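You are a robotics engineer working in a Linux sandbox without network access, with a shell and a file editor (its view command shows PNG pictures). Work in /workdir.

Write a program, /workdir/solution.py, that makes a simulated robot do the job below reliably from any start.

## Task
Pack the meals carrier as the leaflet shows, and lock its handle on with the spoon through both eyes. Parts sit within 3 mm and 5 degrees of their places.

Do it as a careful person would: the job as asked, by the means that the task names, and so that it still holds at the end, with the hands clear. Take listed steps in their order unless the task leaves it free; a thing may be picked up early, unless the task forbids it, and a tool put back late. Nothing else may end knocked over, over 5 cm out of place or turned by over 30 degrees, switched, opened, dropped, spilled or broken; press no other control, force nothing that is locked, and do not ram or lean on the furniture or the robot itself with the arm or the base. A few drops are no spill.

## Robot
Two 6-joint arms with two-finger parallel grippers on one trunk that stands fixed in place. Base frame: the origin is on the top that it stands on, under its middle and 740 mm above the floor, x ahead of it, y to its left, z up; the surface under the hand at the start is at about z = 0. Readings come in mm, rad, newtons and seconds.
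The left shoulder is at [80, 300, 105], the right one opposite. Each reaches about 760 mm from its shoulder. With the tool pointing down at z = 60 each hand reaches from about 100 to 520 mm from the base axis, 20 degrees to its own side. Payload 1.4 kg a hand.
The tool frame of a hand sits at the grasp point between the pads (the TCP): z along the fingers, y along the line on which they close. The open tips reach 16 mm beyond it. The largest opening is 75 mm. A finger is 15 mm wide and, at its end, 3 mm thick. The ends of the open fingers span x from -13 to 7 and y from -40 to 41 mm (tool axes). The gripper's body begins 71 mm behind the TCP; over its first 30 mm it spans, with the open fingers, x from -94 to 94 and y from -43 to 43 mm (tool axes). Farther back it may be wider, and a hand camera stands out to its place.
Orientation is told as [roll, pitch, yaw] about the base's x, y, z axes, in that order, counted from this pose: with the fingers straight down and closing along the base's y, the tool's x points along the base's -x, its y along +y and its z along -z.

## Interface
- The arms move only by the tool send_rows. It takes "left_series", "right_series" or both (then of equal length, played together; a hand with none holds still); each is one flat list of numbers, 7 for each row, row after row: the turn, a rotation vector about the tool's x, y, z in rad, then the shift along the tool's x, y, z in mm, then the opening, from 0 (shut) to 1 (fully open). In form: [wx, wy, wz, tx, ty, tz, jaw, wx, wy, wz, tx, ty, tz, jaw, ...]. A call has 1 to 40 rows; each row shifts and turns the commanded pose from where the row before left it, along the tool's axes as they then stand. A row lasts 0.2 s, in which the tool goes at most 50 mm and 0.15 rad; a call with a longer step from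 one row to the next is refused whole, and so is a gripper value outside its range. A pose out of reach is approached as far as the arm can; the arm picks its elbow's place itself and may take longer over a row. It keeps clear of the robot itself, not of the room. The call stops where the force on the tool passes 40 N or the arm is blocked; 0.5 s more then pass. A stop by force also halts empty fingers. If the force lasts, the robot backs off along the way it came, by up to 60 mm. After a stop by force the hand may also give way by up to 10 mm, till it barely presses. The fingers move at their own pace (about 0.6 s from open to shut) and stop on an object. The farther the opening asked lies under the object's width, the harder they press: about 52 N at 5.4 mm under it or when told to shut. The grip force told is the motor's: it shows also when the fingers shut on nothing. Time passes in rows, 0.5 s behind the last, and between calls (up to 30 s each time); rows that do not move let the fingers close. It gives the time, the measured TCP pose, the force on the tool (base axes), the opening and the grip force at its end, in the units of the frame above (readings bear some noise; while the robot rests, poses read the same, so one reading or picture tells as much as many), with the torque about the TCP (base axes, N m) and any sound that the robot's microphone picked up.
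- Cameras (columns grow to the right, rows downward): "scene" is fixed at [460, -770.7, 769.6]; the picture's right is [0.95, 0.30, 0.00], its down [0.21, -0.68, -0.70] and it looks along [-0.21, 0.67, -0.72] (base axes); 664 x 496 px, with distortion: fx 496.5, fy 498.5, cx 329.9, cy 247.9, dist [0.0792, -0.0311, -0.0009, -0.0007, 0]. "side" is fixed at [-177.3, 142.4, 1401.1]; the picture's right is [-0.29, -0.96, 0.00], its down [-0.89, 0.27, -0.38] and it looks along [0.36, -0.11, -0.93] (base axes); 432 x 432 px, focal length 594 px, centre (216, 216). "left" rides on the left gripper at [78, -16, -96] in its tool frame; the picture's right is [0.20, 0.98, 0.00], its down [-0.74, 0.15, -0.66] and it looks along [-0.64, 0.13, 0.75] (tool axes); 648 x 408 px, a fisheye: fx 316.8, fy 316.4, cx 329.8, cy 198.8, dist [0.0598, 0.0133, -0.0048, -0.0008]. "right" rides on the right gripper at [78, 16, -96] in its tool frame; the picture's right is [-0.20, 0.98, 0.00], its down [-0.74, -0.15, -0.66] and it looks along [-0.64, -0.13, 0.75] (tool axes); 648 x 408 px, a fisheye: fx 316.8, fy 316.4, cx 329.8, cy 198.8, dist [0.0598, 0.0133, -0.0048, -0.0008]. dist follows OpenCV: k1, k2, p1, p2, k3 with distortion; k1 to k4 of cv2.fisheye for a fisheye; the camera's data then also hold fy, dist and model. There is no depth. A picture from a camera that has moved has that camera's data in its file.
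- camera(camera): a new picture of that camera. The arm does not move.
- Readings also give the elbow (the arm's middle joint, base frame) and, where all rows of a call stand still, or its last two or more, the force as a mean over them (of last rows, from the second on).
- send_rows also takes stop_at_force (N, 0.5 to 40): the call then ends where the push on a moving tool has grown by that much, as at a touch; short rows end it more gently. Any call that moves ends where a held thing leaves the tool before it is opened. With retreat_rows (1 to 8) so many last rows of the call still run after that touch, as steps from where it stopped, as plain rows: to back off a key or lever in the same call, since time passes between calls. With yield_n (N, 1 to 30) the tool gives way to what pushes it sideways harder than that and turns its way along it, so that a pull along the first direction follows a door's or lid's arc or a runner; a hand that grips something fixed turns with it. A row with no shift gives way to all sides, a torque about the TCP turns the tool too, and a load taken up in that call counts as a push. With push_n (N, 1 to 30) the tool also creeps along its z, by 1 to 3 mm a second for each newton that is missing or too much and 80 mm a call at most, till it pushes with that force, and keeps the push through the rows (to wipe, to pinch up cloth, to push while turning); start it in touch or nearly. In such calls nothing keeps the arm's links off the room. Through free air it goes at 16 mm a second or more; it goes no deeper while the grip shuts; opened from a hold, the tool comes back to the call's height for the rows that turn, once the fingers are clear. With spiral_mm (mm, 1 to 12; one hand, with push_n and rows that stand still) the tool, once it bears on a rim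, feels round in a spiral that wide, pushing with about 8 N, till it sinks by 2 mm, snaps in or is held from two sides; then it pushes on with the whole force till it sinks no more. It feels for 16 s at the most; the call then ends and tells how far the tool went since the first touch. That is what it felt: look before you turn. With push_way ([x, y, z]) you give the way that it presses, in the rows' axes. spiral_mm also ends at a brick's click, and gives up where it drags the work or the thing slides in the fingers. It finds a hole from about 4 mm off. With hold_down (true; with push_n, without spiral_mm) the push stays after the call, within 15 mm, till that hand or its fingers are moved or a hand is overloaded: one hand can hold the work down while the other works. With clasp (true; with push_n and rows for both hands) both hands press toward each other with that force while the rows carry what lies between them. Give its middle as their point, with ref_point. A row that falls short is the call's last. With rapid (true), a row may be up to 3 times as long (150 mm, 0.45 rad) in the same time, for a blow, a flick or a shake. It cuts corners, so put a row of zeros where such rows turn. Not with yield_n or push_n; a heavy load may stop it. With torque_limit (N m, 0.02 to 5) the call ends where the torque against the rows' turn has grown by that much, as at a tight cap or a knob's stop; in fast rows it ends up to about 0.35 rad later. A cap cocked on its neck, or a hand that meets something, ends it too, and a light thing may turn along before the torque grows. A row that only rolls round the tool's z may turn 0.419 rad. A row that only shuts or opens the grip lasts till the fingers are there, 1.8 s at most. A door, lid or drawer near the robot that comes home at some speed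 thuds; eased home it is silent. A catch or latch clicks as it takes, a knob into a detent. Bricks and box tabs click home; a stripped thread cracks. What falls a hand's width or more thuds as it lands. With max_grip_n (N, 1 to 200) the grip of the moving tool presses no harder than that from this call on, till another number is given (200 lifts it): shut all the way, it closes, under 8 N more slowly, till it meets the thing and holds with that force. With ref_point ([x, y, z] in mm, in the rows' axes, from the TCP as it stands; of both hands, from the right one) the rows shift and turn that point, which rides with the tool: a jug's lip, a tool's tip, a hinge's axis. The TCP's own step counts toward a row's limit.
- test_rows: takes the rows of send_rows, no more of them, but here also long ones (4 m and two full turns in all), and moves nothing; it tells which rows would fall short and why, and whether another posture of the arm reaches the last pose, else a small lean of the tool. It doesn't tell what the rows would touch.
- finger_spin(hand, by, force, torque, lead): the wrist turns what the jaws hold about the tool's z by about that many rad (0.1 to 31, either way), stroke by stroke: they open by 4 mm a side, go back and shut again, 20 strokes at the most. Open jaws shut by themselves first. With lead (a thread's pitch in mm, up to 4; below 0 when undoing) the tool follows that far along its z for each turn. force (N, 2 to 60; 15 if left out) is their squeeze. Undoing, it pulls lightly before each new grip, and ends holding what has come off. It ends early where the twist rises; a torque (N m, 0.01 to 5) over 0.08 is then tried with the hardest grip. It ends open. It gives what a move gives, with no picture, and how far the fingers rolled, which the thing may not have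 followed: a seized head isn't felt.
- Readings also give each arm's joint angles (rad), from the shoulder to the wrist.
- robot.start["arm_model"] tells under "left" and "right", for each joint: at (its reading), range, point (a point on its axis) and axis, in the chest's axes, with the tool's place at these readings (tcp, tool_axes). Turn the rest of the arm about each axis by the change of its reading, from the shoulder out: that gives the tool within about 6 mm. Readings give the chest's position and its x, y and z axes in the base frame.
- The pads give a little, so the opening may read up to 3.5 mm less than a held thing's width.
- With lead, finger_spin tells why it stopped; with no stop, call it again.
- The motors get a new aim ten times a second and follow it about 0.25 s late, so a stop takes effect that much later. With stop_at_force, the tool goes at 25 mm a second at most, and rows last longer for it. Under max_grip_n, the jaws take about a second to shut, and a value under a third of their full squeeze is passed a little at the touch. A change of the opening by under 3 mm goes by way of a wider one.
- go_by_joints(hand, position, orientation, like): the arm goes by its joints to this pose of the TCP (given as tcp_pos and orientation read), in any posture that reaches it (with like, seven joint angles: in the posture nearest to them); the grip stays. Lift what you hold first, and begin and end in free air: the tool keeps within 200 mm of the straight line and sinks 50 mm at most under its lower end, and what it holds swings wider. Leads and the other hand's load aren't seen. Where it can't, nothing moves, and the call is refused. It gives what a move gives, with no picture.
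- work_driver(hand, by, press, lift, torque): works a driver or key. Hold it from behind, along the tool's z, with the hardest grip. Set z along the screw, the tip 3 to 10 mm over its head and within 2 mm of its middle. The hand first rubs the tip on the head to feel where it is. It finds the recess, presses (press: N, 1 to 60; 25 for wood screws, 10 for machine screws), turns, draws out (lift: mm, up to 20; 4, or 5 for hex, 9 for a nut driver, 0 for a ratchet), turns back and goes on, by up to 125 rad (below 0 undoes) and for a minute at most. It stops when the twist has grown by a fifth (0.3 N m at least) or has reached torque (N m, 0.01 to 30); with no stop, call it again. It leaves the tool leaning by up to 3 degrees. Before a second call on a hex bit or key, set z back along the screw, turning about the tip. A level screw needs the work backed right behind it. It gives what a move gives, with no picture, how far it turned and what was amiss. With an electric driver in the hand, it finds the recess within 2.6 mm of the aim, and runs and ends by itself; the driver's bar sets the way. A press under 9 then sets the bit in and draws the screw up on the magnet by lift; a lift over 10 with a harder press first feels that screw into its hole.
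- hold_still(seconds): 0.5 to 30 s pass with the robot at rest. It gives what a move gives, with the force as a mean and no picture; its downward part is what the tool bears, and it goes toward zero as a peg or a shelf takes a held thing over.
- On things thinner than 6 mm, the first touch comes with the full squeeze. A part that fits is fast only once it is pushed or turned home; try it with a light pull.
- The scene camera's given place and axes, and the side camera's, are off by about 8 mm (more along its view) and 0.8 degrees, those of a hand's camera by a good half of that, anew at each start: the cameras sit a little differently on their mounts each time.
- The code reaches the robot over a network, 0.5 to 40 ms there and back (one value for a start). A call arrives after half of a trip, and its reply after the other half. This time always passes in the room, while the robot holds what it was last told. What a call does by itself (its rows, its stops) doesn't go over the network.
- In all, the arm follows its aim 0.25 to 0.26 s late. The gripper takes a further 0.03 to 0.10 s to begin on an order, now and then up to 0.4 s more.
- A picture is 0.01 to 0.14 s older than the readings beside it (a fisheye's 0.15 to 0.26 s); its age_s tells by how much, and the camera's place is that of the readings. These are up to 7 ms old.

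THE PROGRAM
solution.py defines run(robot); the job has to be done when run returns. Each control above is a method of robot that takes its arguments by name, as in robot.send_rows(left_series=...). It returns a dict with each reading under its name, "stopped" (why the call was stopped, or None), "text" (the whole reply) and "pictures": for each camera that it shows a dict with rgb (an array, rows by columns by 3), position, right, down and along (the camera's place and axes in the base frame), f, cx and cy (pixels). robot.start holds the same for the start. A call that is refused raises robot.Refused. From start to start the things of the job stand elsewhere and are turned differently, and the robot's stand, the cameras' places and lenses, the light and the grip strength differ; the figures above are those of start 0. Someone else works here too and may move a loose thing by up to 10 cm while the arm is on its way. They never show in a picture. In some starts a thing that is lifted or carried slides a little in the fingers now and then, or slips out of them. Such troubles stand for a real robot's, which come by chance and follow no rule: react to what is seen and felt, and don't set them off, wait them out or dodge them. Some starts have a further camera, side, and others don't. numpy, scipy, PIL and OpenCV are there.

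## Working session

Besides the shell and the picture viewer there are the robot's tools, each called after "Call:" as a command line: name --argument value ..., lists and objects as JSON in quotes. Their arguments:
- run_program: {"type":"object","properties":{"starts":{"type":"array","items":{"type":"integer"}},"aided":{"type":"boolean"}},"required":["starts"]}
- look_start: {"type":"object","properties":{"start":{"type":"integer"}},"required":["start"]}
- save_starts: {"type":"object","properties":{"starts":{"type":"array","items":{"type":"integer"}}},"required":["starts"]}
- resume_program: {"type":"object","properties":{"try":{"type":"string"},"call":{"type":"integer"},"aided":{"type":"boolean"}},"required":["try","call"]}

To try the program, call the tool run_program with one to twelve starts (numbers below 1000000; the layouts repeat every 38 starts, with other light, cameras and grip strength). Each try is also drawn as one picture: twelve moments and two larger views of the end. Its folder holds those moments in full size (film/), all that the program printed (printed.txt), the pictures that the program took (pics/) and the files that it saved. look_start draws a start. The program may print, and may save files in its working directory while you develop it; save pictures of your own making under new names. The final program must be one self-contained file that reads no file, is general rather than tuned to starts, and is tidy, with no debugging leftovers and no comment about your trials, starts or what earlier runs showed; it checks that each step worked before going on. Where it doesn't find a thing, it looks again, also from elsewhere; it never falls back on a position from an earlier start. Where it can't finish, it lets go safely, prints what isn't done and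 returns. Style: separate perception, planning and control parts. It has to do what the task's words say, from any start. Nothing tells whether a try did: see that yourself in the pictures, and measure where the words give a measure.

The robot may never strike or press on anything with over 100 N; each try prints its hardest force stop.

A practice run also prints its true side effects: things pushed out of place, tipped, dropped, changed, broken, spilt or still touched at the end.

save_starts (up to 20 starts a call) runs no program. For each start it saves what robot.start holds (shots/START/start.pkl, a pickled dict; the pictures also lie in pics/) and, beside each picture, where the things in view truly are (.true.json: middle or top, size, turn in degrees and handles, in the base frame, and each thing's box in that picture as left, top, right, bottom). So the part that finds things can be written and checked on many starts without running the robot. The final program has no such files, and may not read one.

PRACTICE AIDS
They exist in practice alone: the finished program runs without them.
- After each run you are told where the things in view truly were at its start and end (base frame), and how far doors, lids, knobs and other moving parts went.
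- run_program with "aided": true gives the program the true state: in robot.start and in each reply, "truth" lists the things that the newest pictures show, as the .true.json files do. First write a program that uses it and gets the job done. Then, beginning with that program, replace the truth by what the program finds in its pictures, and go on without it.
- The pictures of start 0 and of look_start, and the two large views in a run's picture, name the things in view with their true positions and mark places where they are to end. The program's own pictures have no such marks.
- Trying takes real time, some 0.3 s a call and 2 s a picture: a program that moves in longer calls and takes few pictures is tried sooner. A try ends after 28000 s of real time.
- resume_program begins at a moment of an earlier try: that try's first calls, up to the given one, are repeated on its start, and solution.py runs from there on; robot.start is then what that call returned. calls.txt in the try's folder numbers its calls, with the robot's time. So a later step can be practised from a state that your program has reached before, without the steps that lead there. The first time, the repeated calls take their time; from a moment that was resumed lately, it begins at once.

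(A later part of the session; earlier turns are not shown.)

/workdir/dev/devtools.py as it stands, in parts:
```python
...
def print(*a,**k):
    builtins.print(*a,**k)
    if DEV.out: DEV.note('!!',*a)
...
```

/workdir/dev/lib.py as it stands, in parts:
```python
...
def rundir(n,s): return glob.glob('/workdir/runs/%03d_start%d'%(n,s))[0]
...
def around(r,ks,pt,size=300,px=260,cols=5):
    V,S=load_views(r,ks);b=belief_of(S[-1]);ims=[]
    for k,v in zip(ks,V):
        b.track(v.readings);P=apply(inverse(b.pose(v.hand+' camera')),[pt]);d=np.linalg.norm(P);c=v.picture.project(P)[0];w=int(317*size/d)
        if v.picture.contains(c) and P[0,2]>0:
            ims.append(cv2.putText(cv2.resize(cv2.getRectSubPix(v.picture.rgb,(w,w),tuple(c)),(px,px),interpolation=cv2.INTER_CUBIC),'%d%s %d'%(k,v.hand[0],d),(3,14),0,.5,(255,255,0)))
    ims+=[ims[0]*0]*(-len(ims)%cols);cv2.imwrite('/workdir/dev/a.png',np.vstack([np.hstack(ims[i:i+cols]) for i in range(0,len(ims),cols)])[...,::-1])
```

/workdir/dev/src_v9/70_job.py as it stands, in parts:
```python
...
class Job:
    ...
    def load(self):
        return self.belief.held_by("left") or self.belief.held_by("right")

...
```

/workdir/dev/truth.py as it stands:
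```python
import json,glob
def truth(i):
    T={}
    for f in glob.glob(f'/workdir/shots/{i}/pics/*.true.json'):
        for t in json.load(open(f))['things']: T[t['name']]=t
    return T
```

Call:
run_program --starts '[153,154,145,107,183,161,162,163,164,165,166,167]' --aided true

```text
start 153: the program ran to its end; ended at 875 s after 686 calls; force stops 0; side effects: none; picture: runs/026_start153/film.png
truly, at the start (base frame, mm): carrier frame middle [180.0, 26.0, 110.0], turned 91.0 degrees; boiled rice tin middle [215.0, 178.0, 24.0], turned 148.0 degrees; dal tin middle [283.0, -133.0, 24.0], turned 118.0 degrees; chicken curry tin middle [337.0, 398.0, 24.0], turned 114.0 degrees; empty tin middle [293.0, -356.0, 24.0], turned 169.0 degrees; pickle cup middle [352.0, 61.0, 14.0], turned 14.0 degrees; carrier lid middle [532.0, 424.0, 12.0], turned -85.0 degrees; carrier handle middle [396.0, 232.0, 30.0], turned -94.0 degrees; locking spoon middle [453.0, -152.0, 24.0], turned -99.0 degrees; spoon rest middle [454.0, -150.0, 12.0], turned -99.0 degrees; leaflet middle [631.0, 61.0, 133.0], turned -87.0 degrees; dough roll middle [170.0, -640.0, 37.0], turned -90.0 degrees; steel saucer middle [170.0, -640.0, 6.0], turned -90.0 degrees
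truly, at the end (base frame, mm): carrier frame middle [360.0, 43.0, 110.0], turned 55.0 degrees; boiled rice tin middle [361.0, 43.0, 29.0], turned 91.0 degrees; dal tin middle [361.0, 44.0, 71.0], turned 142.0 degrees; chicken curry tin middle [361.0, 42.0, 113.0], turned 9.0 degrees; empty tin middle [361.0, 43.0, 155.0], turned -137.0 degrees; pickle cup middle [361.0, 42.0, 149.0], turned 86.0 degrees; carrier lid middle [361.0, 42.0, 185.0], turned -131.0 degrees; carrier handle middle [359.0, 43.0, 227.0], turned -125.0 degrees; locking spoon middle [349.0, 27.0, 201.0], turned -125.0 degrees; spoon rest middle [454.0, -150.0, 12.0], turned -99.0 degrees
The carrier is packed and locked.
END t=874 real 1841 cpu 207 pics 166 calls 686

start 154: the program ran to its end; ended at 883 s after 686 calls; force stops 0; side effects: none; picture: runs/026_start154/film.png
truly, at the start (base frame, mm): carrier frame middle [273.0, 127.0, 110.0], turned -177.0 degrees; boiled rice tin middle [289.0, 277.0, 24.0], turned -86.0 degrees; dal tin middle [132.0, -43.0, 24.0], turned -157.0 degrees; chicken curry tin middle [418.0, 299.0, 24.0], turned 6.0 degrees; empty tin middle [293.0, -207.0, 24.0], turned -86.0 degrees; pickle cup middle [301.0, -69.0, 14.0], turned -142.0 degrees; carrier lid middle [352.0, 544.0, 12.0], turned 22.0 degrees; carrier handle middle [441.0, 145.0, 30.0], turned -74.0 degrees; locking spoon middle [434.0, -180.0, 24.0], turned -96.0 degrees; spoon rest middle [435.0, -178.0, 12.0], turned -96.0 degrees; leaflet middle [650.0, 38.0, 133.0], turned -88.0 degrees
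truly, at the end (base frame, mm): carrier frame middle [330.0, 59.0, 110.0], turned -122.0 degrees; boiled rice tin middle [331.0, 60.0, 29.0], turned 142.0 degrees; dal tin middle [330.0, 60.0, 71.0], turned -148.0 degrees; chicken curry tin middle [330.0, 59.0, 113.0], turned -74.0 degrees; empty tin middle [329.0, 59.0, 155.0], turned -58.0 degrees; pickle cup middle [329.0, 60.0, 149.0], turned -143.0 degrees; carrier lid middle [330.0, 58.0, 185.0], turned -50.0 degrees; carrier handle middle [331.0, 59.0, 227.0], turned -121.0 degrees; locking spoon middle [320.0, 43.0, 201.0], turned -122.0 degrees; spoon rest middle [435.0, -178.0, 12.0], turned -96.0 degrees
REPLY t=690.9 stopped in row 2 (left hand): the held thing left the tool; the commanded pose is now the measured one {'stopped in row 2 (left hand)': 'the held thing left the tool; the commanded pose is now the measured one'}
Setback: the left arm stopped: stopped in row 2 (left hand): the held thing left the tool; the commanded pose is now the measured one
The carrier is packed and locked.
END t=883 real 1901 cpu 221 pics 163 calls 686

start 145: the program ran to its end; ended at 1240 s after 817 calls; force stops 0; side effects: none; picture: runs/026_start145/film.png
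truly, at the start (base frame, mm): carrier frame middle [177.0, 343.0, 119.0], turned 153.0 degrees; boiled rice tin middle [148.0, 479.0, 24.0], turned -106.0 degrees; dal tin middle [124.0, 132.0, 24.0], turned 146.0 degrees; chicken curry tin middle [310.0, 638.0, 24.0], turned 169.0 degrees; empty tin middle [171.0, -60.0, 24.0], turned 14.0 degrees; pickle cup middle [345.0, 255.0, 14.0], turned 38.0 degrees; carrier lid middle [517.0, 579.0, 12.0], turned -93.0 degrees; carrier handle middle [386.0, 386.0, 30.0], turned -120.0 degrees; locking spoon middle [455.0, 85.0, 24.0], turned -66.0 degrees; dough roll middle [170.0, -440.0, 37.0], turned -90.0 degrees; steel saucer middle [170.0, -440.0, 6.0], turned -90.0 degrees; spoon rest middle [454.0, 87.0, 12.0], turned -66.0 degrees; slotted die middle [20.0, -467.0, 28.0], turned -90.0 degrees; die rest middle [20.0, -510.0, 13.0], turned -90.0 degrees
truly, at the end (base frame, mm): carrier frame middle [309.0, 66.0, 110.0], turned 76.0 degrees; boiled rice tin middle [310.0, 65.0, 29.0], turned 101.0 degrees; dal tin middle [310.0, 65.0, 71.0], turned 85.0 degrees; chicken curry tin middle [311.0, 66.0, 113.0], turned 47.0 degrees; empty tin middle [310.0, 66.0, 155.0], turned 18.0 degrees; pickle cup middle [311.0, 65.0, 149.0], turned 21.0 degrees; carrier lid middle [310.0, 65.0, 185.0], turned -138.0 degrees; carrier handle middle [309.0, 66.0, 227.0], turned -104.0 degrees; locking spoon middle [304.0, 48.0, 201.0], turned -104.0 degrees; dough roll middle [170.0, -440.0, 37.0], turned -90.0 degrees; steel saucer middle [170.0, -440.0, 6.0], turned -90.0 degrees; leaflet middle [657.0, 281.0, 133.0], turned -95.0 degrees; spoon rest middle [454.0, 87.0, 12.0], turned -66.0 degrees
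Setback: not found: frame, rice tin
The carrier is packed and locked.
END t=1240 real 2823 cpu 578 pics 226 calls 817

start 107: the program ran to its end; ended at 1068 s after 324 calls; force stops 0; side effects: none; picture: runs/026_start107/film.png
truly, at the start (base frame, mm): carrier frame middle [183.0, 339.0, 111.0], turned 161.0 degrees; boiled rice tin middle [148.0, 479.0, 24.0], turned -106.0 degrees; dal tin middle [124.0, 132.0, 24.0], turned 146.0 degrees; chicken curry tin middle [310.0, 638.0, 24.0], turned 169.0 degrees; empty tin middle [171.0, -60.0, 24.0], turned 14.0 degrees; pickle cup middle [345.0, 255.0, 14.0], turned 38.0 degrees; carrier lid middle [517.0, 579.0, 12.0], turned -93.0 degrees; carrier handle middle [386.0, 386.0, 30.0], turned -120.0 degrees; locking spoon middle [455.0, 85.0, 24.0], turned -66.0 degrees; dough roll middle [170.0, -440.0, 37.0], turned -90.0 degrees; steel saucer middle [170.0, -440.0, 6.0], turned -90.0 degrees; spoon rest middle [454.0, 87.0, 12.0], turned -66.0 degrees
truly, at the end (base frame, mm): carrier frame middle [182.0, 264.0, 44.0], turned -173.0 degrees; boiled rice tin middle [148.0, 479.0, 24.0], turned -106.0 degrees; dal tin middle [124.0, 132.0, 24.0], turned 146.0 degrees; chicken curry tin middle [310.0, 638.0, 24.0], turned 169.0 degrees; empty tin middle [171.0, -60.0, 24.0], turned 14.0 degrees; pickle cup middle [345.0, 255.0, 14.0], turned 38.0 degrees; carrier lid middle [517.0, 579.0, 12.0], turned -93.0 degrees; carrier handle middle [386.0, 386.0, 30.0], turned -120.0 degrees; locking spoon middle [455.0, 85.0, 24.0], turned -66.0 degrees; dough roll middle [170.0, -440.0, 37.0], turned -90.0 degrees; steel saucer middle [170.0, -440.0, 6.0], turned -90.0 degrees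; spoon rest middle [454.0, 87.0, 12.0], turned -66.0 degrees; leaflet middle [657.0, 281.0, 133.0], turned -95.0 degrees
Setback: not found: frame, rice tin
Setback: not found: frame
Setback: no hand can stand the frame up
Setback: no hand can stand the frame up
Setback: no hand can stand the frame up
Setback: not found: frame
Setback: no hand can stand the frame up
Setback: not found: frame
Setback: no hand can stand the frame up
Setback: no hand can stand the frame up
Not packed: rice tin, dal tin, curry tin, empty tin, cup, lid, handle, spoon
END t=1068 real 2404 cpu 593 pics 154 calls 324

start 183: the program ran to its end; ended at 1029 s after 712 calls; force stops 0; side effects: none; picture: runs/026_start183/film.png
truly, at the start (base frame, mm): carrier frame middle [183.0, 339.0, 111.0], turned 161.0 degrees; boiled rice tin middle [148.0, 479.0, 24.0], turned -106.0 degrees; dal tin middle [124.0, 132.0, 24.0], turned 146.0 degrees; chicken curry tin middle [310.0, 638.0, 24.0], turned 169.0 degrees; empty tin middle [171.0, -60.0, 24.0], turned 14.0 degrees; pickle cup middle [345.0, 255.0, 14.0], turned 38.0 degrees; carrier lid middle [517.0, 579.0, 12.0], turned -93.0 degrees; carrier handle middle [386.0, 386.0, 30.0], turned -120.0 degrees; locking spoon middle [455.0, 85.0, 24.0], turned -66.0 degrees; dough roll middle [170.0, -440.0, 37.0], turned -90.0 degrees; steel saucer middle [170.0, -440.0, 6.0], turned -90.0 degrees; spoon rest middle [454.0, 87.0, 12.0], turned -66.0 degrees
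truly, at the end (base frame, mm): carrier frame middle [300.0, 67.0, 110.0], turned 77.0 degrees; boiled rice tin middle [299.0, 67.0, 29.0], turned 92.0 degrees; dal tin middle [300.0, 67.0, 71.0], turned 82.0 degrees; chicken curry tin middle [299.0, 68.0, 113.0], turned 48.0 degrees; empty tin middle [300.0, 68.0, 155.0], turned 11.0 degrees; pickle cup middle [299.0, 67.0, 149.0], turned 24.0 degrees; carrier lid middle [300.0, 68.0, 185.0], turned -136.0 degrees; carrier handle middle [300.0, 68.0, 227.0], turned -103.0 degrees; locking spoon middle [295.0, 49.0, 201.0], turned -103.0 degrees; dough roll middle [170.0, -440.0, 37.0], turned -90.0 degrees; steel saucer middle [170.0, -440.0, 6.0], turned -90.0 degrees; leaflet middle [657.0, 281.0, 133.0], turned -95.0 degrees; spoon rest middle [454.0, 87.0, 12.0], turned -66.0 degrees
The carrier is packed and locked.
END t=1029 real 2424 cpu 380 pics 183 calls 712

start 161: the program ran to its end; ended at 899 s after 724 calls; force stops 0; side effects: none; picture: runs/026_start161/film.png
truly, at the start (base frame, mm): carrier frame middle [284.0, 179.0, 110.0], turned -2.0 degrees; boiled rice tin middle [203.0, 340.0, 24.0], turned -107.0 degrees; dal tin middle [205.0, 20.0, 24.0], turned -166.0 degrees; chicken curry tin middle [242.0, 501.0, 24.0], turned -169.0 degrees; empty tin middle [173.0, -139.0, 24.0], turned 115.0 degrees; pickle cup middle [395.0, 34.0, 14.0], turned 179.0 degrees; carrier lid middle [433.0, 579.0, 12.0], turned 61.0 degrees; carrier handle middle [379.0, 364.0, 30.0], turned -79.0 degrees; locking spoon middle [418.0, -119.0, 24.0], turned -112.0 degrees; spoon rest middle [419.0, -117.0, 12.0], turned -112.0 degrees; leaflet middle [611.0, 150.0, 133.0], turned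 -94.0 degrees; steel saucer middle [170.0, -540.0, 6.0], turned -90.0 degrees
truly, at the end (base frame, mm): carrier frame middle [340.0, 169.0, 110.0], turned 51.0 degrees; boiled rice tin middle [341.0, 169.0, 29.0], turned -47.0 degrees; dal tin middle [342.0, 168.0, 71.0], turned -107.0 degrees; chicken curry tin middle [342.0, 168.0, 113.0], turned 151.0 degrees; empty tin middle [341.0, 169.0, 155.0], turned -176.0 degrees; pickle cup middle [341.0, 168.0, 149.0], turned 140.0 degrees; carrier lid middle [342.0, 168.0, 185.0], turned -18.0 degrees; carrier handle middle [341.0, 169.0, 227.0], turned -129.0 degrees; locking spoon middle [328.0, 155.0, 201.0], turned -129.0 degrees; spoon rest middle [419.0, -117.0, 12.0], turned -112.0 degrees; dough roll middle [170.0, -540.0, 37.0], turned -90.0 degrees; leaflet middle [611.0, 150.0, 133.0], turned -94.0 degrees; steel saucer middle [170.0, -540.0, 6.0], turned -90.0 degrees
The carrier is packed and locked.
END t=899 real 1811 cpu 192 pics 185 calls 724

start 162: the program ran to its end; ended at 943 s after 710 calls; force stops 0; side effects: none; picture: runs/026_start162/film.png
truly, at the start (base frame, mm): carrier frame middle [384.0, -160.0, 110.0], turned 22.0 degrees; boiled rice tin middle [163.0, 65.0, 24.0], turned 61.0 degrees; dal tin middle [214.0, -354.0, 24.0], turned 124.0 degrees; chicken curry tin middle [193.0, 271.0, 24.0], turned 136.0 degrees; empty tin middle [357.0, -551.0, 24.0], turned -6.0 degrees; pickle cup middle [250.0, -91.0, 14.0], turned 34.0 degrees; carrier lid middle [433.0, 187.0, 12.0], turned 37.0 degrees; carrier handle middle [443.0, 12.0, 30.0], turned -91.0 degrees; locking spoon middle [348.0, -355.0, 24.0], turned -87.0 degrees; spoon rest middle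 [348.0, -353.0, 12.0], turned -87.0 degrees; leaflet middle [608.0, -124.0, 133.0], turned -90.0 degrees
truly, at the end (base frame, mm): carrier frame middle [300.0, 119.0, 110.0], turned 66.0 degrees; boiled rice tin middle [301.0, 120.0, 29.0], turned -4.0 degrees; dal tin middle [300.0, 120.0, 71.0], turned -142.0 degrees; chicken curry tin middle [301.0, 121.0, 113.0], turned 114.0 degrees; empty tin middle [300.0, 120.0, 155.0], turned 90.0 degrees; pickle cup middle [301.0, 119.0, 149.0], turned 70.0 degrees; carrier lid middle [300.0, 119.0, 185.0], turned 62.0 degrees; carrier handle middle [302.0, 119.0, 227.0], turned -114.0 degrees; locking spoon middle [293.0, 102.0, 201.0], turned -114.0 degrees; spoon rest middle [348.0, -353.0, 12.0], turned -87.0 degrees; leaflet middle [608.0, -124.0, 133.0], turned -90.0 degrees
REPLY t=299.8 stopped in row 2 (right hand): the held thing left the tool; the commanded pose is now the measured one {'stopped in row 2 (right hand)': 'the held thing left the tool; the commanded pose is now the measured one'}
Setback: the right arm stopped: stopped in row 2 (right hand): the held thing left the tool; the commanded pose is now the measured one
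REPLY t=403.9 stopped in row 2 (right hand): the held thing left the tool; the commanded pose is now the measured one {'stopped in row 2 (right hand)': 'the held thing left the tool; the commanded pose is now the measured one'}
Setback: the right arm stopped: stopped in row 2 (right hand): the held thing left the tool; the commanded pose is now the measured one
REPLY t=660.9 stopped in row 2 (left hand): the held thing left the tool; the commanded pose is now the measured one {'stopped in row 2 (left hand)': 'the held thing left the tool; the commanded pose is now the measured one'}
Setback: the left arm stopped: stopped in row 2 (left hand): the held thing left the tool; the commanded pose is now the measured one
The carrier is packed and locked.
END t=943 real 1982 cpu 229 pics 169 calls 710

start 163: the program ran to its end; ended at 1266 s after 764 calls; force stops 0; side effects: none; picture: runs/026_start163/film.png
truly, at the start (base frame, mm): carrier frame middle [184.0, -12.0, 110.0], turned -139.0 degrees; boiled rice tin middle [160.0, 158.0, 24.0], turned -24.0 degrees; dal tin middle [354.0, -59.0, 24.0], turned -173.0 degrees; chicken curry tin middle [280.0, 339.0, 24.0], turned 107.0 degrees; empty tin middle [329.0, -329.0, 24.0], turned 107.0 degrees; pickle cup middle [304.0, 151.0, 14.0], turned -19.0 degrees; carrier lid middle [429.0, 385.0, 12.0], turned 15.0 degrees; carrier handle middle [450.0, 135.0, 30.0], turned -103.0 degrees; locking spoon middle [492.0, -263.0, 24.0], turned -85.0 degrees; spoon rest middle [492.0, -261.0, 12.0], turned -85.0 degrees; leaflet middle [652.0, 31.0, 133.0], turned -86.0 degrees
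truly, at the end (base frame, mm): carrier frame middle [311.0, 100.0, 110.0], turned -102.0 degrees; boiled rice tin middle [312.0, 100.0, 29.0], turned -66.0 degrees; dal tin middle [312.0, 101.0, 71.0], turned -166.0 degrees; chicken curry tin middle [312.0, 100.0, 113.0], turned 16.0 degrees; empty tin middle [312.0, 101.0, 155.0], turned 154.0 degrees; pickle cup middle [313.0, 99.0, 149.0], turned -31.0 degrees; carrier lid middle [312.0, 100.0, 185.0], turned -7.0 degrees; carrier handle middle [386.0, 69.0, 35.0], turned -57.0 degrees; locking spoon middle [492.0, -263.0, 24.0], turned -85.0 degrees; spoon rest middle [492.0, -261.0, 12.0], turned -85.0 degrees
REPLY t=692.5 stopped in row 16 (left hand): the held thing left the tool; the commanded pose is now the measured one {'heard': 'thud', 'stopped in row 16 (left hand)': 'the held thing left the tool; the commanded pose is now the measured one'}
Setback: the left arm stopped: stopped in row 16 (left hand): the held thing left the tool; the commanded pose is now the measured one
Setback: no hand can stand the handle up
Setback: no hand can stand the handle up
Setback: no hand can stand the handle up
Setback: no hand can stand the handle up
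Setback: no hand can stand the handle up
Setback: no hand can stand the handle up
Setback: no hand can stand the handle up
Setback: no hand can stand the handle up
Setback: the handle does not show where it should be
Not packed: handle, spoon
END t=1266 real 2379 cpu 391 pics 235 calls 764

start 164: the program ran to its end; ended at 874 s after 635 calls; force stops 0; side effects: none; picture: runs/026_start164/film.png
truly, at the start (base frame, mm): carrier frame middle [271.0, -154.0, 110.0], turned 160.0 degrees; boiled rice tin middle [133.0, 44.0, 24.0], turned 95.0 degrees; dal tin middle [198.0, -382.0, 24.0], turned -167.0 degrees; chicken curry tin middle [167.0, 187.0, 24.0], turned -18.0 degrees; empty tin middle [287.0, -558.0, 24.0], turned -174.0 degrees; pickle cup middle [310.0, -304.0, 14.0], turned 64.0 degrees; carrier lid middle [463.0, 223.0, 12.0], turned 86.0 degrees; carrier handle middle [351.0, 70.0, 30.0], turned 42.0 degrees; locking spoon middle [409.0, -387.0, 24.0], turned -81.0 degrees; spoon rest middle [409.0, -385.0, 12.0], turned -81.0 degrees; leaflet middle [617.0, -194.0, 133.0], turned -95.0 degrees
truly, at the end (base frame, mm): carrier frame middle [439.0, -40.0, 110.0], turned -126.0 degrees; boiled rice tin middle [440.0, -40.0, 29.0], turned -43.0 degrees; dal tin middle [440.0, -40.0, 71.0], turned -43.0 degrees; chicken curry tin middle [441.0, -40.0, 113.0], turned -105.0 degrees; empty tin middle [440.0, -39.0, 155.0], turned -91.0 degrees; pickle cup middle [440.0, -38.0, 149.0], turned 128.0 degrees; carrier lid middle [440.0, -40.0, 185.0], turned 61.0 degrees; carrier handle middle [439.0, -39.0, 227.0], turned 54.0 degrees; locking spoon middle [427.0, -56.0, 201.0], turned -126.0 degrees; spoon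 rest middle [409.0, -385.0, 12.0], turned -81.0 degrees; leaflet middle [617.0, -194.0, 133.0], turned -95.0 degrees
Setback: the spoon does not sit right
The carrier is packed and locked.
END t=874 real 1950 cpu 254 pics 154 calls 635

start 165: the program ran to its end; ended at 820 s after 637 calls; force stops 0; side effects: none; picture: runs/026_start165/film.png
truly, at the start (base frame, mm): carrier frame middle [437.0, -89.0, 110.0], turned 92.0 degrees; boiled rice tin middle [248.0, 134.0, 24.0], turned 114.0 degrees; dal tin middle [236.0, -51.0, 24.0], turned 153.0 degrees; chicken curry tin middle [240.0, 329.0, 24.0], turned 153.0 degrees; empty tin middle [321.0, -436.0, 24.0], turned -139.0 degrees; pickle cup middle [180.0, -187.0, 14.0], turned 125.0 degrees; carrier lid middle [420.0, 305.0, 12.0], turned -145.0 degrees; carrier handle middle [444.0, 126.0, 30.0], turned -97.0 degrees; locking spoon middle [459.0, -302.0, 24.0], turned -87.0 degrees; spoon rest middle [459.0, -300.0, 12.0], turned -87.0 degrees; leaflet middle [647.0, -90.0, 133.0], turned -96.0 degrees
truly, at the end (base frame, mm): carrier frame middle [382.0, -11.0, 110.0], turned 62.0 degrees; boiled rice tin middle [382.0, -11.0, 29.0], turned 85.0 degrees; dal tin middle [382.0, -11.0, 71.0], turned 165.0 degrees; chicken curry tin middle [382.0, -11.0, 113.0], turned 37.0 degrees; empty tin middle [382.0, -10.0, 155.0], turned -58.0 degrees; pickle cup middle [383.0, -11.0, 149.0], turned -163.0 degrees; carrier lid middle [382.0, -12.0, 185.0], turned -172.0 degrees; carrier handle middle [382.0, -11.0, 227.0], turned -118.0 degrees; locking spoon middle [373.0, -27.0, 201.0], turned -118.0 degrees; spoon rest middle [459.0, -300.0, 12.0], turned -87.0 degrees
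The carrier is packed and locked.
END t=820 real 1750 cpu 201 pics 157 calls 637

start 166: the program ran to its end; ended at 817 s after 618 calls; force stops 0; side effects: none; picture: runs/026_start166/film.png
truly, at the start (base frame, mm): carrier frame middle [234.0, -7.0, 110.0], turned 157.0 degrees; boiled rice tin middle [229.0, 199.0, 24.0], turned -87.0 degrees; dal tin middle [214.0, -203.0, 24.0], turned -121.0 degrees; chicken curry tin middle [187.0, 340.0, 24.0], turned -70.0 degrees; empty tin middle [339.0, -428.0, 24.0], turned -38.0 degrees; pickle cup middle [402.0, 40.0, 14.0], turned -30.0 degrees; carrier lid middle [336.0, 348.0, 12.0], turned -7.0 degrees; carrier handle middle [370.0, 171.0, 30.0], turned -104.0 degrees; locking spoon middle [450.0, -272.0, 24.0], turned -90.0 degrees; spoon rest middle [450.0, -270.0, 12.0], turned -90.0 degrees; leaflet middle [614.0, -49.0, 133.0], turned -81.0 degrees
truly, at the end (base frame, mm): carrier frame middle [241.0, 42.0, 110.0], turned -113.0 degrees; boiled rice tin middle [243.0, 41.0, 29.0], turned -148.0 degrees; dal tin middle [242.0, 41.0, 71.0], turned -122.0 degrees; chicken curry tin middle [243.0, 41.0, 113.0], turned 128.0 degrees; empty tin middle [242.0, 41.0, 155.0], turned 59.0 degrees; pickle cup middle [242.0, 42.0, 149.0], turned -22.0 degrees; carrier lid middle [243.0, 41.0, 185.0], turned -39.0 degrees; carrier handle middle [241.0, 41.0, 227.0], turned -112.0 degrees; locking spoon middle [234.0, 25.0, 201.0], turned -112.0 degrees; spoon rest middle [450.0, -270.0, 12.0], turned -90.0 degrees
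The carrier is packed and locked.
END t=817 real 1710 cpu 198 pics 148 calls 618

start 167: the program ran to its end; ended at 856 s after 654 calls; force stops 0; side effects: none; picture: runs/026_start167/film.png
truly, at the start (base frame, mm): carrier frame middle [189.0, 194.0, 110.0], turned -179.0 degrees; boiled rice tin middle [258.0, 351.0, 24.0], turned 84.0 degrees; dal tin middle [304.0, 13.0, 24.0], turned -74.0 degrees; chicken curry tin middle [177.0, 601.0, 24.0], turned 13.0 degrees; empty tin middle [173.0, -140.0, 24.0], turned 164.0 degrees; pickle cup middle [415.0, 167.0, 14.0], turned 82.0 degrees; carrier lid middle [529.0, 478.0, 12.0], turned -151.0 degrees; carrier handle middle [386.0, 345.0, 30.0], turned -84.0 degrees; locking spoon middle [444.0, -65.0, 24.0], turned -84.0 degrees; spoon rest middle [443.0, -63.0, 12.0], turned -84.0 degrees; leaflet middle [649.0, 156.0, 133.0], turned -99.0 degrees; dough roll middle [170.0, -540.0, 37.0], turned -90.0 degrees; steel saucer middle [170.0, -540.0, 6.0], turned -90.0 degrees
truly, at the end (base frame, mm): carrier frame middle [253.0, 178.0, 110.0], turned -106.0 degrees; boiled rice tin middle [254.0, 178.0, 29.0], turned 107.0 degrees; dal tin middle [254.0, 178.0, 71.0], turned 30.0 degrees; chicken curry tin middle [253.0, 178.0, 113.0], turned -153.0 degrees; empty tin middle [254.0, 178.0, 155.0], turned -162.0 degrees; pickle cup middle [254.0, 177.0, 149.0], turned 125.0 degrees; carrier lid middle [255.0, 177.0, 185.0], turned 173.0 degrees; carrier handle middle [254.0, 178.0, 227.0], turned -106.0 degrees; locking spoon middle [247.0, 160.0, 201.0], turned -106.0 degrees; dough roll middle [170.0, -540.0, 37.0], turned -90.0 degrees; spoon rest middle [443.0, -63.0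, 12.0], turned -84.0 degrees; leaflet middle [649.0, 156.0, 133.0], turned -99.0 degrees
The carrier is packed and locked.
END t=856 real 1752 cpu 199 pics 159 calls 654
```

```bash
cd /workdir && W=220 dev/tr 26 107 0 500 | head -20; grep "guess frame" runs/026_start107/trace.txt | awk '$NF!="" {print}' | head -60 | cut -c1-70 | awk '{k=$6; sub("m","",k); if (k>0.4) print}'; echo; W=220 dev/tr 26 163 670 900 | head -30; echo; W=150 dev/tr 26 164 690 900 | head -50
```

```text
 0 == ck0 call 0
 141 FOUND dal t(124,134,0)~3 curry(312,641,0)~4 empty(170,-58,0)~1 cup(346,256,0)~2 lid(520,581,0)~4 handl(388,388,60)~4 spoon(457,85,-66)~2 rest(455,87,113)~2 leafl(659,281,-94)~3 missing ['frame', 'rice tin']
 141 !! Setback: not found: frame, rice tin
 141 == ck1 call 44
 299 FOUND rice (149,482,0)~3 dal t(124,134,0)~3 curry(312,640,0)~4 empty(170,-58,0)~1 cup(346,256,0)~2 lid(520,580,0)~4 handl(388,388,60)~3 spoon(456,85,-66)~2 rest(455,88,113)~2 leafl(659,281,-94)~3 missing ['frame']
 299 !! Setback: not found: frame
 299 == ck2 call 86
 468 FOUND frame(175,375,-172)~112 rice (149,481,0)~3 dal t(124,134,0)~2 curry(312,641,0)~4 empty(170,-59,0)~1 cup(346,256,0)~2 lid(519,581,0)~4 handl(388,388,60)~3 spoon(456,85,-66)~2 rest(455,87,113)~2 leafl(659,282,-9
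 468 !! Setback: no hand can stand the frame up
 468 == ck3 call 129
 141   guess frame s0.33 (174,375) m0.43 t0.41 f-1.07/43
 141   guess frame s0.26 (607,290) m0.44 t0.97
 299   guess frame s0.51 (174,381) m0.60 t0.45 f-1.71/105

 679 gate [-0.6 -0.8 -0.4] 3
 682 left grip 14.1
 688 cost 0.0
 692 !! REPLY t=692.5 stopped in row 16 (left hand): the held thing left the tool; the commanded pose is now the measured one {'heard': 'thud', 'stopped in row 16 (left hand)': 'the held thing left the tool; the commande
 692 !! Setback: the left arm stopped: stopped in row 16 (left hand): the held thing left the tool; the commanded pose is now the measured one
 692 == ck9 call 550
 729 FOUND frame(311,99,77)~1 rice (311,99,-42)~0 dal t(311,100,7)~1 curry(311,99,-92)~1 empty(311,100,47)~1 cup(311,97,-12)~2 lid(311,99,-22)~1 handl(527,81,89)~143 spoon(493,-263,-84)~2 rest(493,-261,95)~2 leafl(652,31
 729 !! Setback: no hand can stand the handle up
 729 == ck10 call 573
 774 FOUND frame(311,99,77)~1 rice (311,99,-42)~1 dal t(311,99,7)~1 curry(312,98,-92)~1 empty(312,99,47)~1 cup(311,97,-12)~2 lid(312,98,-22)~1 handl(532,-28,-76)~176 spoon(494,-264,-84)~2 rest(493,-261,95)~2 leafl(652,31
 774 !! Setback: no hand can stand the handle up
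 774 == ck11 call 593
 818 FOUND frame(311,98,77)~1 rice (311,99,-42)~1 dal t(311,99,7)~1 curry(312,98,-92)~1 empty(312,99,47)~1 cup(311,97,-12)~2 lid(312,98,-22)~1 handl(740,-211,160)~452 spoon(494,-264,-84)~2 rest(493,-261,95)~2 leafl(652,3
 818 !! Setback: no hand can stand the handle up
 818 == ck12 call 613
 871 FOUND frame(310,99,77)~1 rice (311,99,-42)~1 dal t(311,99,7)~1 curry(311,98,-92)~1 empty(311,99,47)~1 cup(311,97,-12)~2 lid(311,98,-22)~1 handl(782,-340,91)~570 spoon(492,-264,-84)~2 rest(492,-262,95)~1 leafl(651,30
 871 !! Setback: no hand can stand the handle up
 871 == ck13 call 633

 690 SEATED handle 0.38 [-1.1 -0.2 197.4 | 0.0 -0.0 y-179.8] true [ -0.8 -0.6 227. ] 0 [439.0, -40.0, 110.0] -126.0
 690 == ck8 call 520
 690 ERRAND spoon seat
 707 gate [1.4 1.6 2.2] 7
 710 gate [1. 0.8 0.7] 3
 713 right grip 27.0
 720 cost 1.5
 753 gate [-0.3 -0.6 0.2] 10
 778 gate [-0.5 2.4 -0.9] 12
 795 gate [-0.1 0.8 0.3] 7
 811 gate [ 0.8 1.3 -1.1] 3
 826 held [18.7 0.7 180.4 | 0.1 -0.1 y-0.0]
 855 SEATED spoon 0.90 [21.7 0.2 178.0 | -0.0 -0.0 y-0.4] true [ 20. -0.3 201. ] 0 [439.0, -40.0, 110.0] -126.0
 855 !! Setback: the spoon does not sit right
 855 == ck9 call 627
 871 SEATED spoon 0.58 [20.8 -0.2 178.1 | -0.1 -0.0 y-0.0] true [ 20. -0.3 201. ] 0 [439.0, -40.0, 110.0] -126.0
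 874 !! The carrier is packed and locked.
 874 !! END t=874 real 1950 cpu 254 pics 154 calls 635
```

View /workdir/runs/026_start107/film.png

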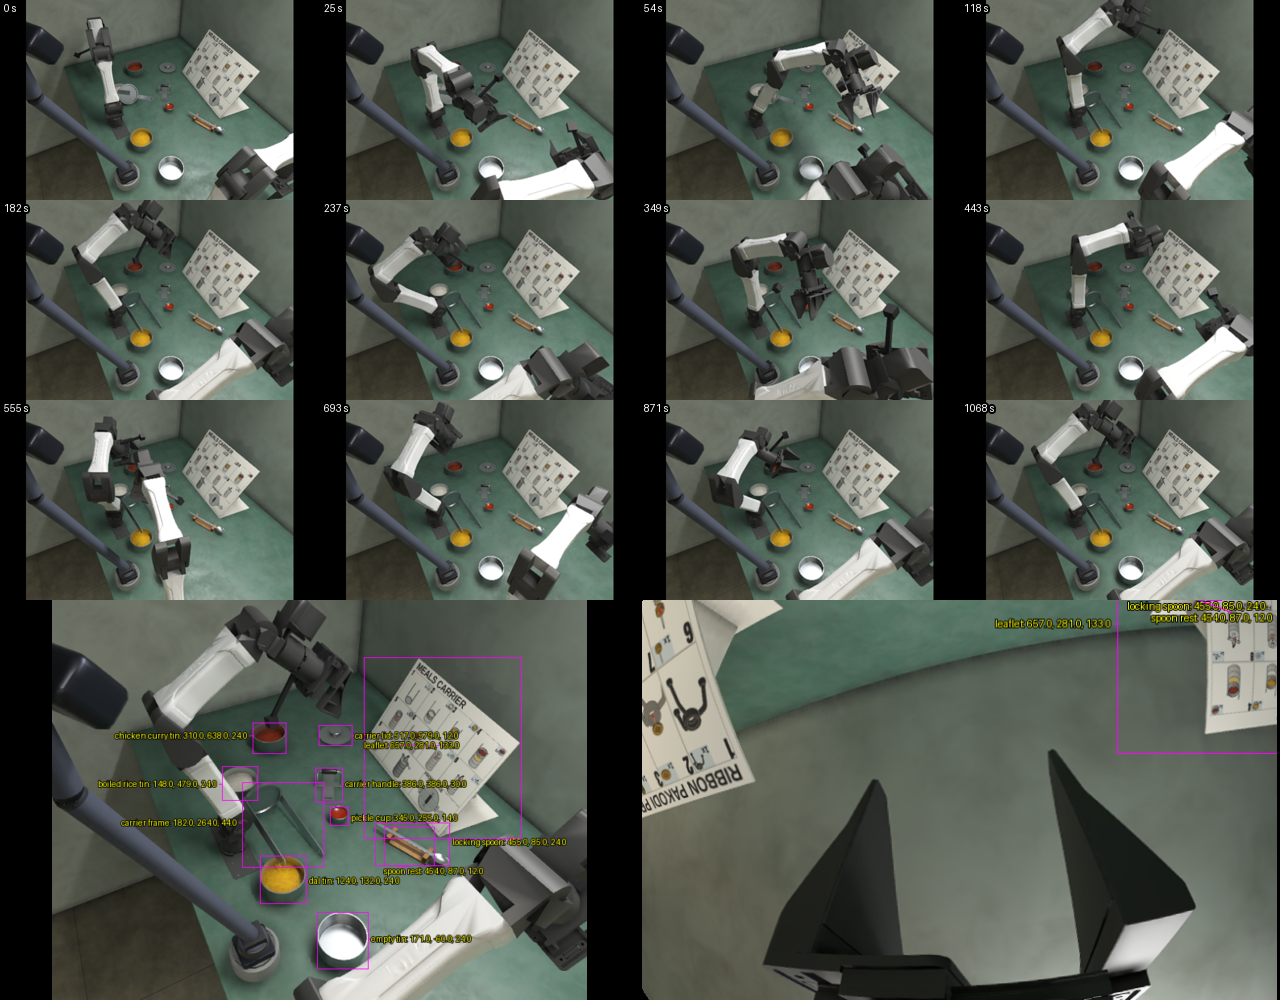

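```bash
cd /workdir && export OMP_NUM_THREADS=1 OPENBLAS_NUM_THREADS=1 && grep -n "guess handle" runs/026_start163/trace.txt | awk '$2>690 && $2<780' | cut -d: -f2 | cut -c1-50 | paste - - - | head -30; grep '#' runs/026_start163/trace.txt | awk '$1<693' | tail -1; cat > dev/t.py <<'E'
exec(open('/workdir/dev/lib.py').read())
r=rundir(26,163)
for k in range(125,150):
    s=pickle.load(open(r+'/s%03d.pkl'%k,'rb'))
    if 690<s['t']<780: print(k,s['t'],end='; ')
print(s['truth']['carrier handle'])
r=rundir(26,107);s=pickle.load(open(r+'/s%03d.pkl'%60,'rb'));print(s['truth']['carrier frame'])
E
python dev/t.py
```

```text
 696   guess handle s0.18 (399,159) m0.00	 696   guess handle s0.17 (405,102) m0.00	 712   guess handle s0.19 (249,-21) m0.00
 712   guess handle s0.19 (474,153) m0.00	 712   guess handle s0.18 (444,105) m0.19	 712   guess handle s0.17 (381,84) m0.00
 729   guess handle s0.21 (387,90) m0.00	 729   guess handle s0.19 (249,-21) m0.00	 729   guess handle s0.19 (474,153) m0.00
 729   guess handle s0.18 (444,105) m0.20	 729   guess handle s0.18 (279,-72) m0.00	 729   guess handle s0.17 (270,165) m0.00
 729   guess handle s0.56 (531,93) m0.81	 729   guess handle s0.19 (648,273) m0.00	 729   guess handle s0.18 (390,147) m0.00
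 729   guess handle s0.17 (387,153) m0.00	 729   guess handle s0.17 (360,177) m0.17	 757   guess handle s0.16 (393,96) m0.00
 757   guess handle s0.15 (498,69) m0.00	 757   guess handle s0.14 (432,-27) m0.00	 757   guess handle s0.13 (429,12) m0.00
 757   guess handle s0.10 (720,288) m0.00	 757   guess handle s0.08 (663,300) m0.00	 774   guess handle s0.23 (429,123) m0.23
 774   guess handle s0.22 (405,96) m0.23	 774   guess handle s0.22 (438,45) m0.00	 774   guess handle s0.21 (399,219) m0.00
 774   guess handle s0.21 (438,45) m0.24	 774   guess handle s0.20 (450,-24) m0.17	 774   guess handle s0.48 (534,-49) m0.67
 774   guess handle s0.47 (532,-35) m0.68	 774   guess handle s0.46 (753,287) m0.55	 774   guess handle s0.39 (531,31) m0.66
 774   guess handle s0.37 (525,85) m0.41	 774   guess handle s0.35 (397,78) m0.47	 774   guess handle s0.22 (453,27) m0.00
 774   guess handle s0.22 (429,123) m0.27	 774   guess handle s0.20 (486,-18) m0.00	 774   guess handle s0.15 (429,93) m0.00
 688    #131 l handle    n118 sup 0.89 z0.1 d 0.3/0.2 W[449.2 135.0 78.2 | -0.2 -0.1 y77.7] 
132 695.7; 133 695.7; 134 701.7; 135 701.7; 136 707.7; 137 711.9; 138 715.1; 139 719.8; 140 725.5; 141 728.7; 142 728.7; 143 728.7; 144 742.8; 145 747.0; 146 752.7; 147 756.8; 148 762.7; 149 766.5; {'name': 'carrier handle', 'centre': [386.0, 69.0, 35.0], 'size': [140.0, 76.0, 60.0], 'yaw': -57.0, 'tilt': 98, 'foot_top_z': [-28.0, 98.0]}
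{'name': 'carrier frame', 'centre': [182.0, 264.0, 44.0], 'size': [120.0, 112.0, 221.0], 'yaw': -173.0, 'tilt': 97, 'foot_top_z': [-43.0, 131.0]}
```

```bash
cd /workdir && export OMP_NUM_THREADS=1 OPENBLAS_NUM_THREADS=1 && cat > dev/t.py <<'E'
exec(open('/workdir/dev/lib.py').read())
around(rundir(26,163),range(128,152),(386,69,35),size=240,px=260,cols=5)
E
python dev/t.py
```

```text
(no output)
```

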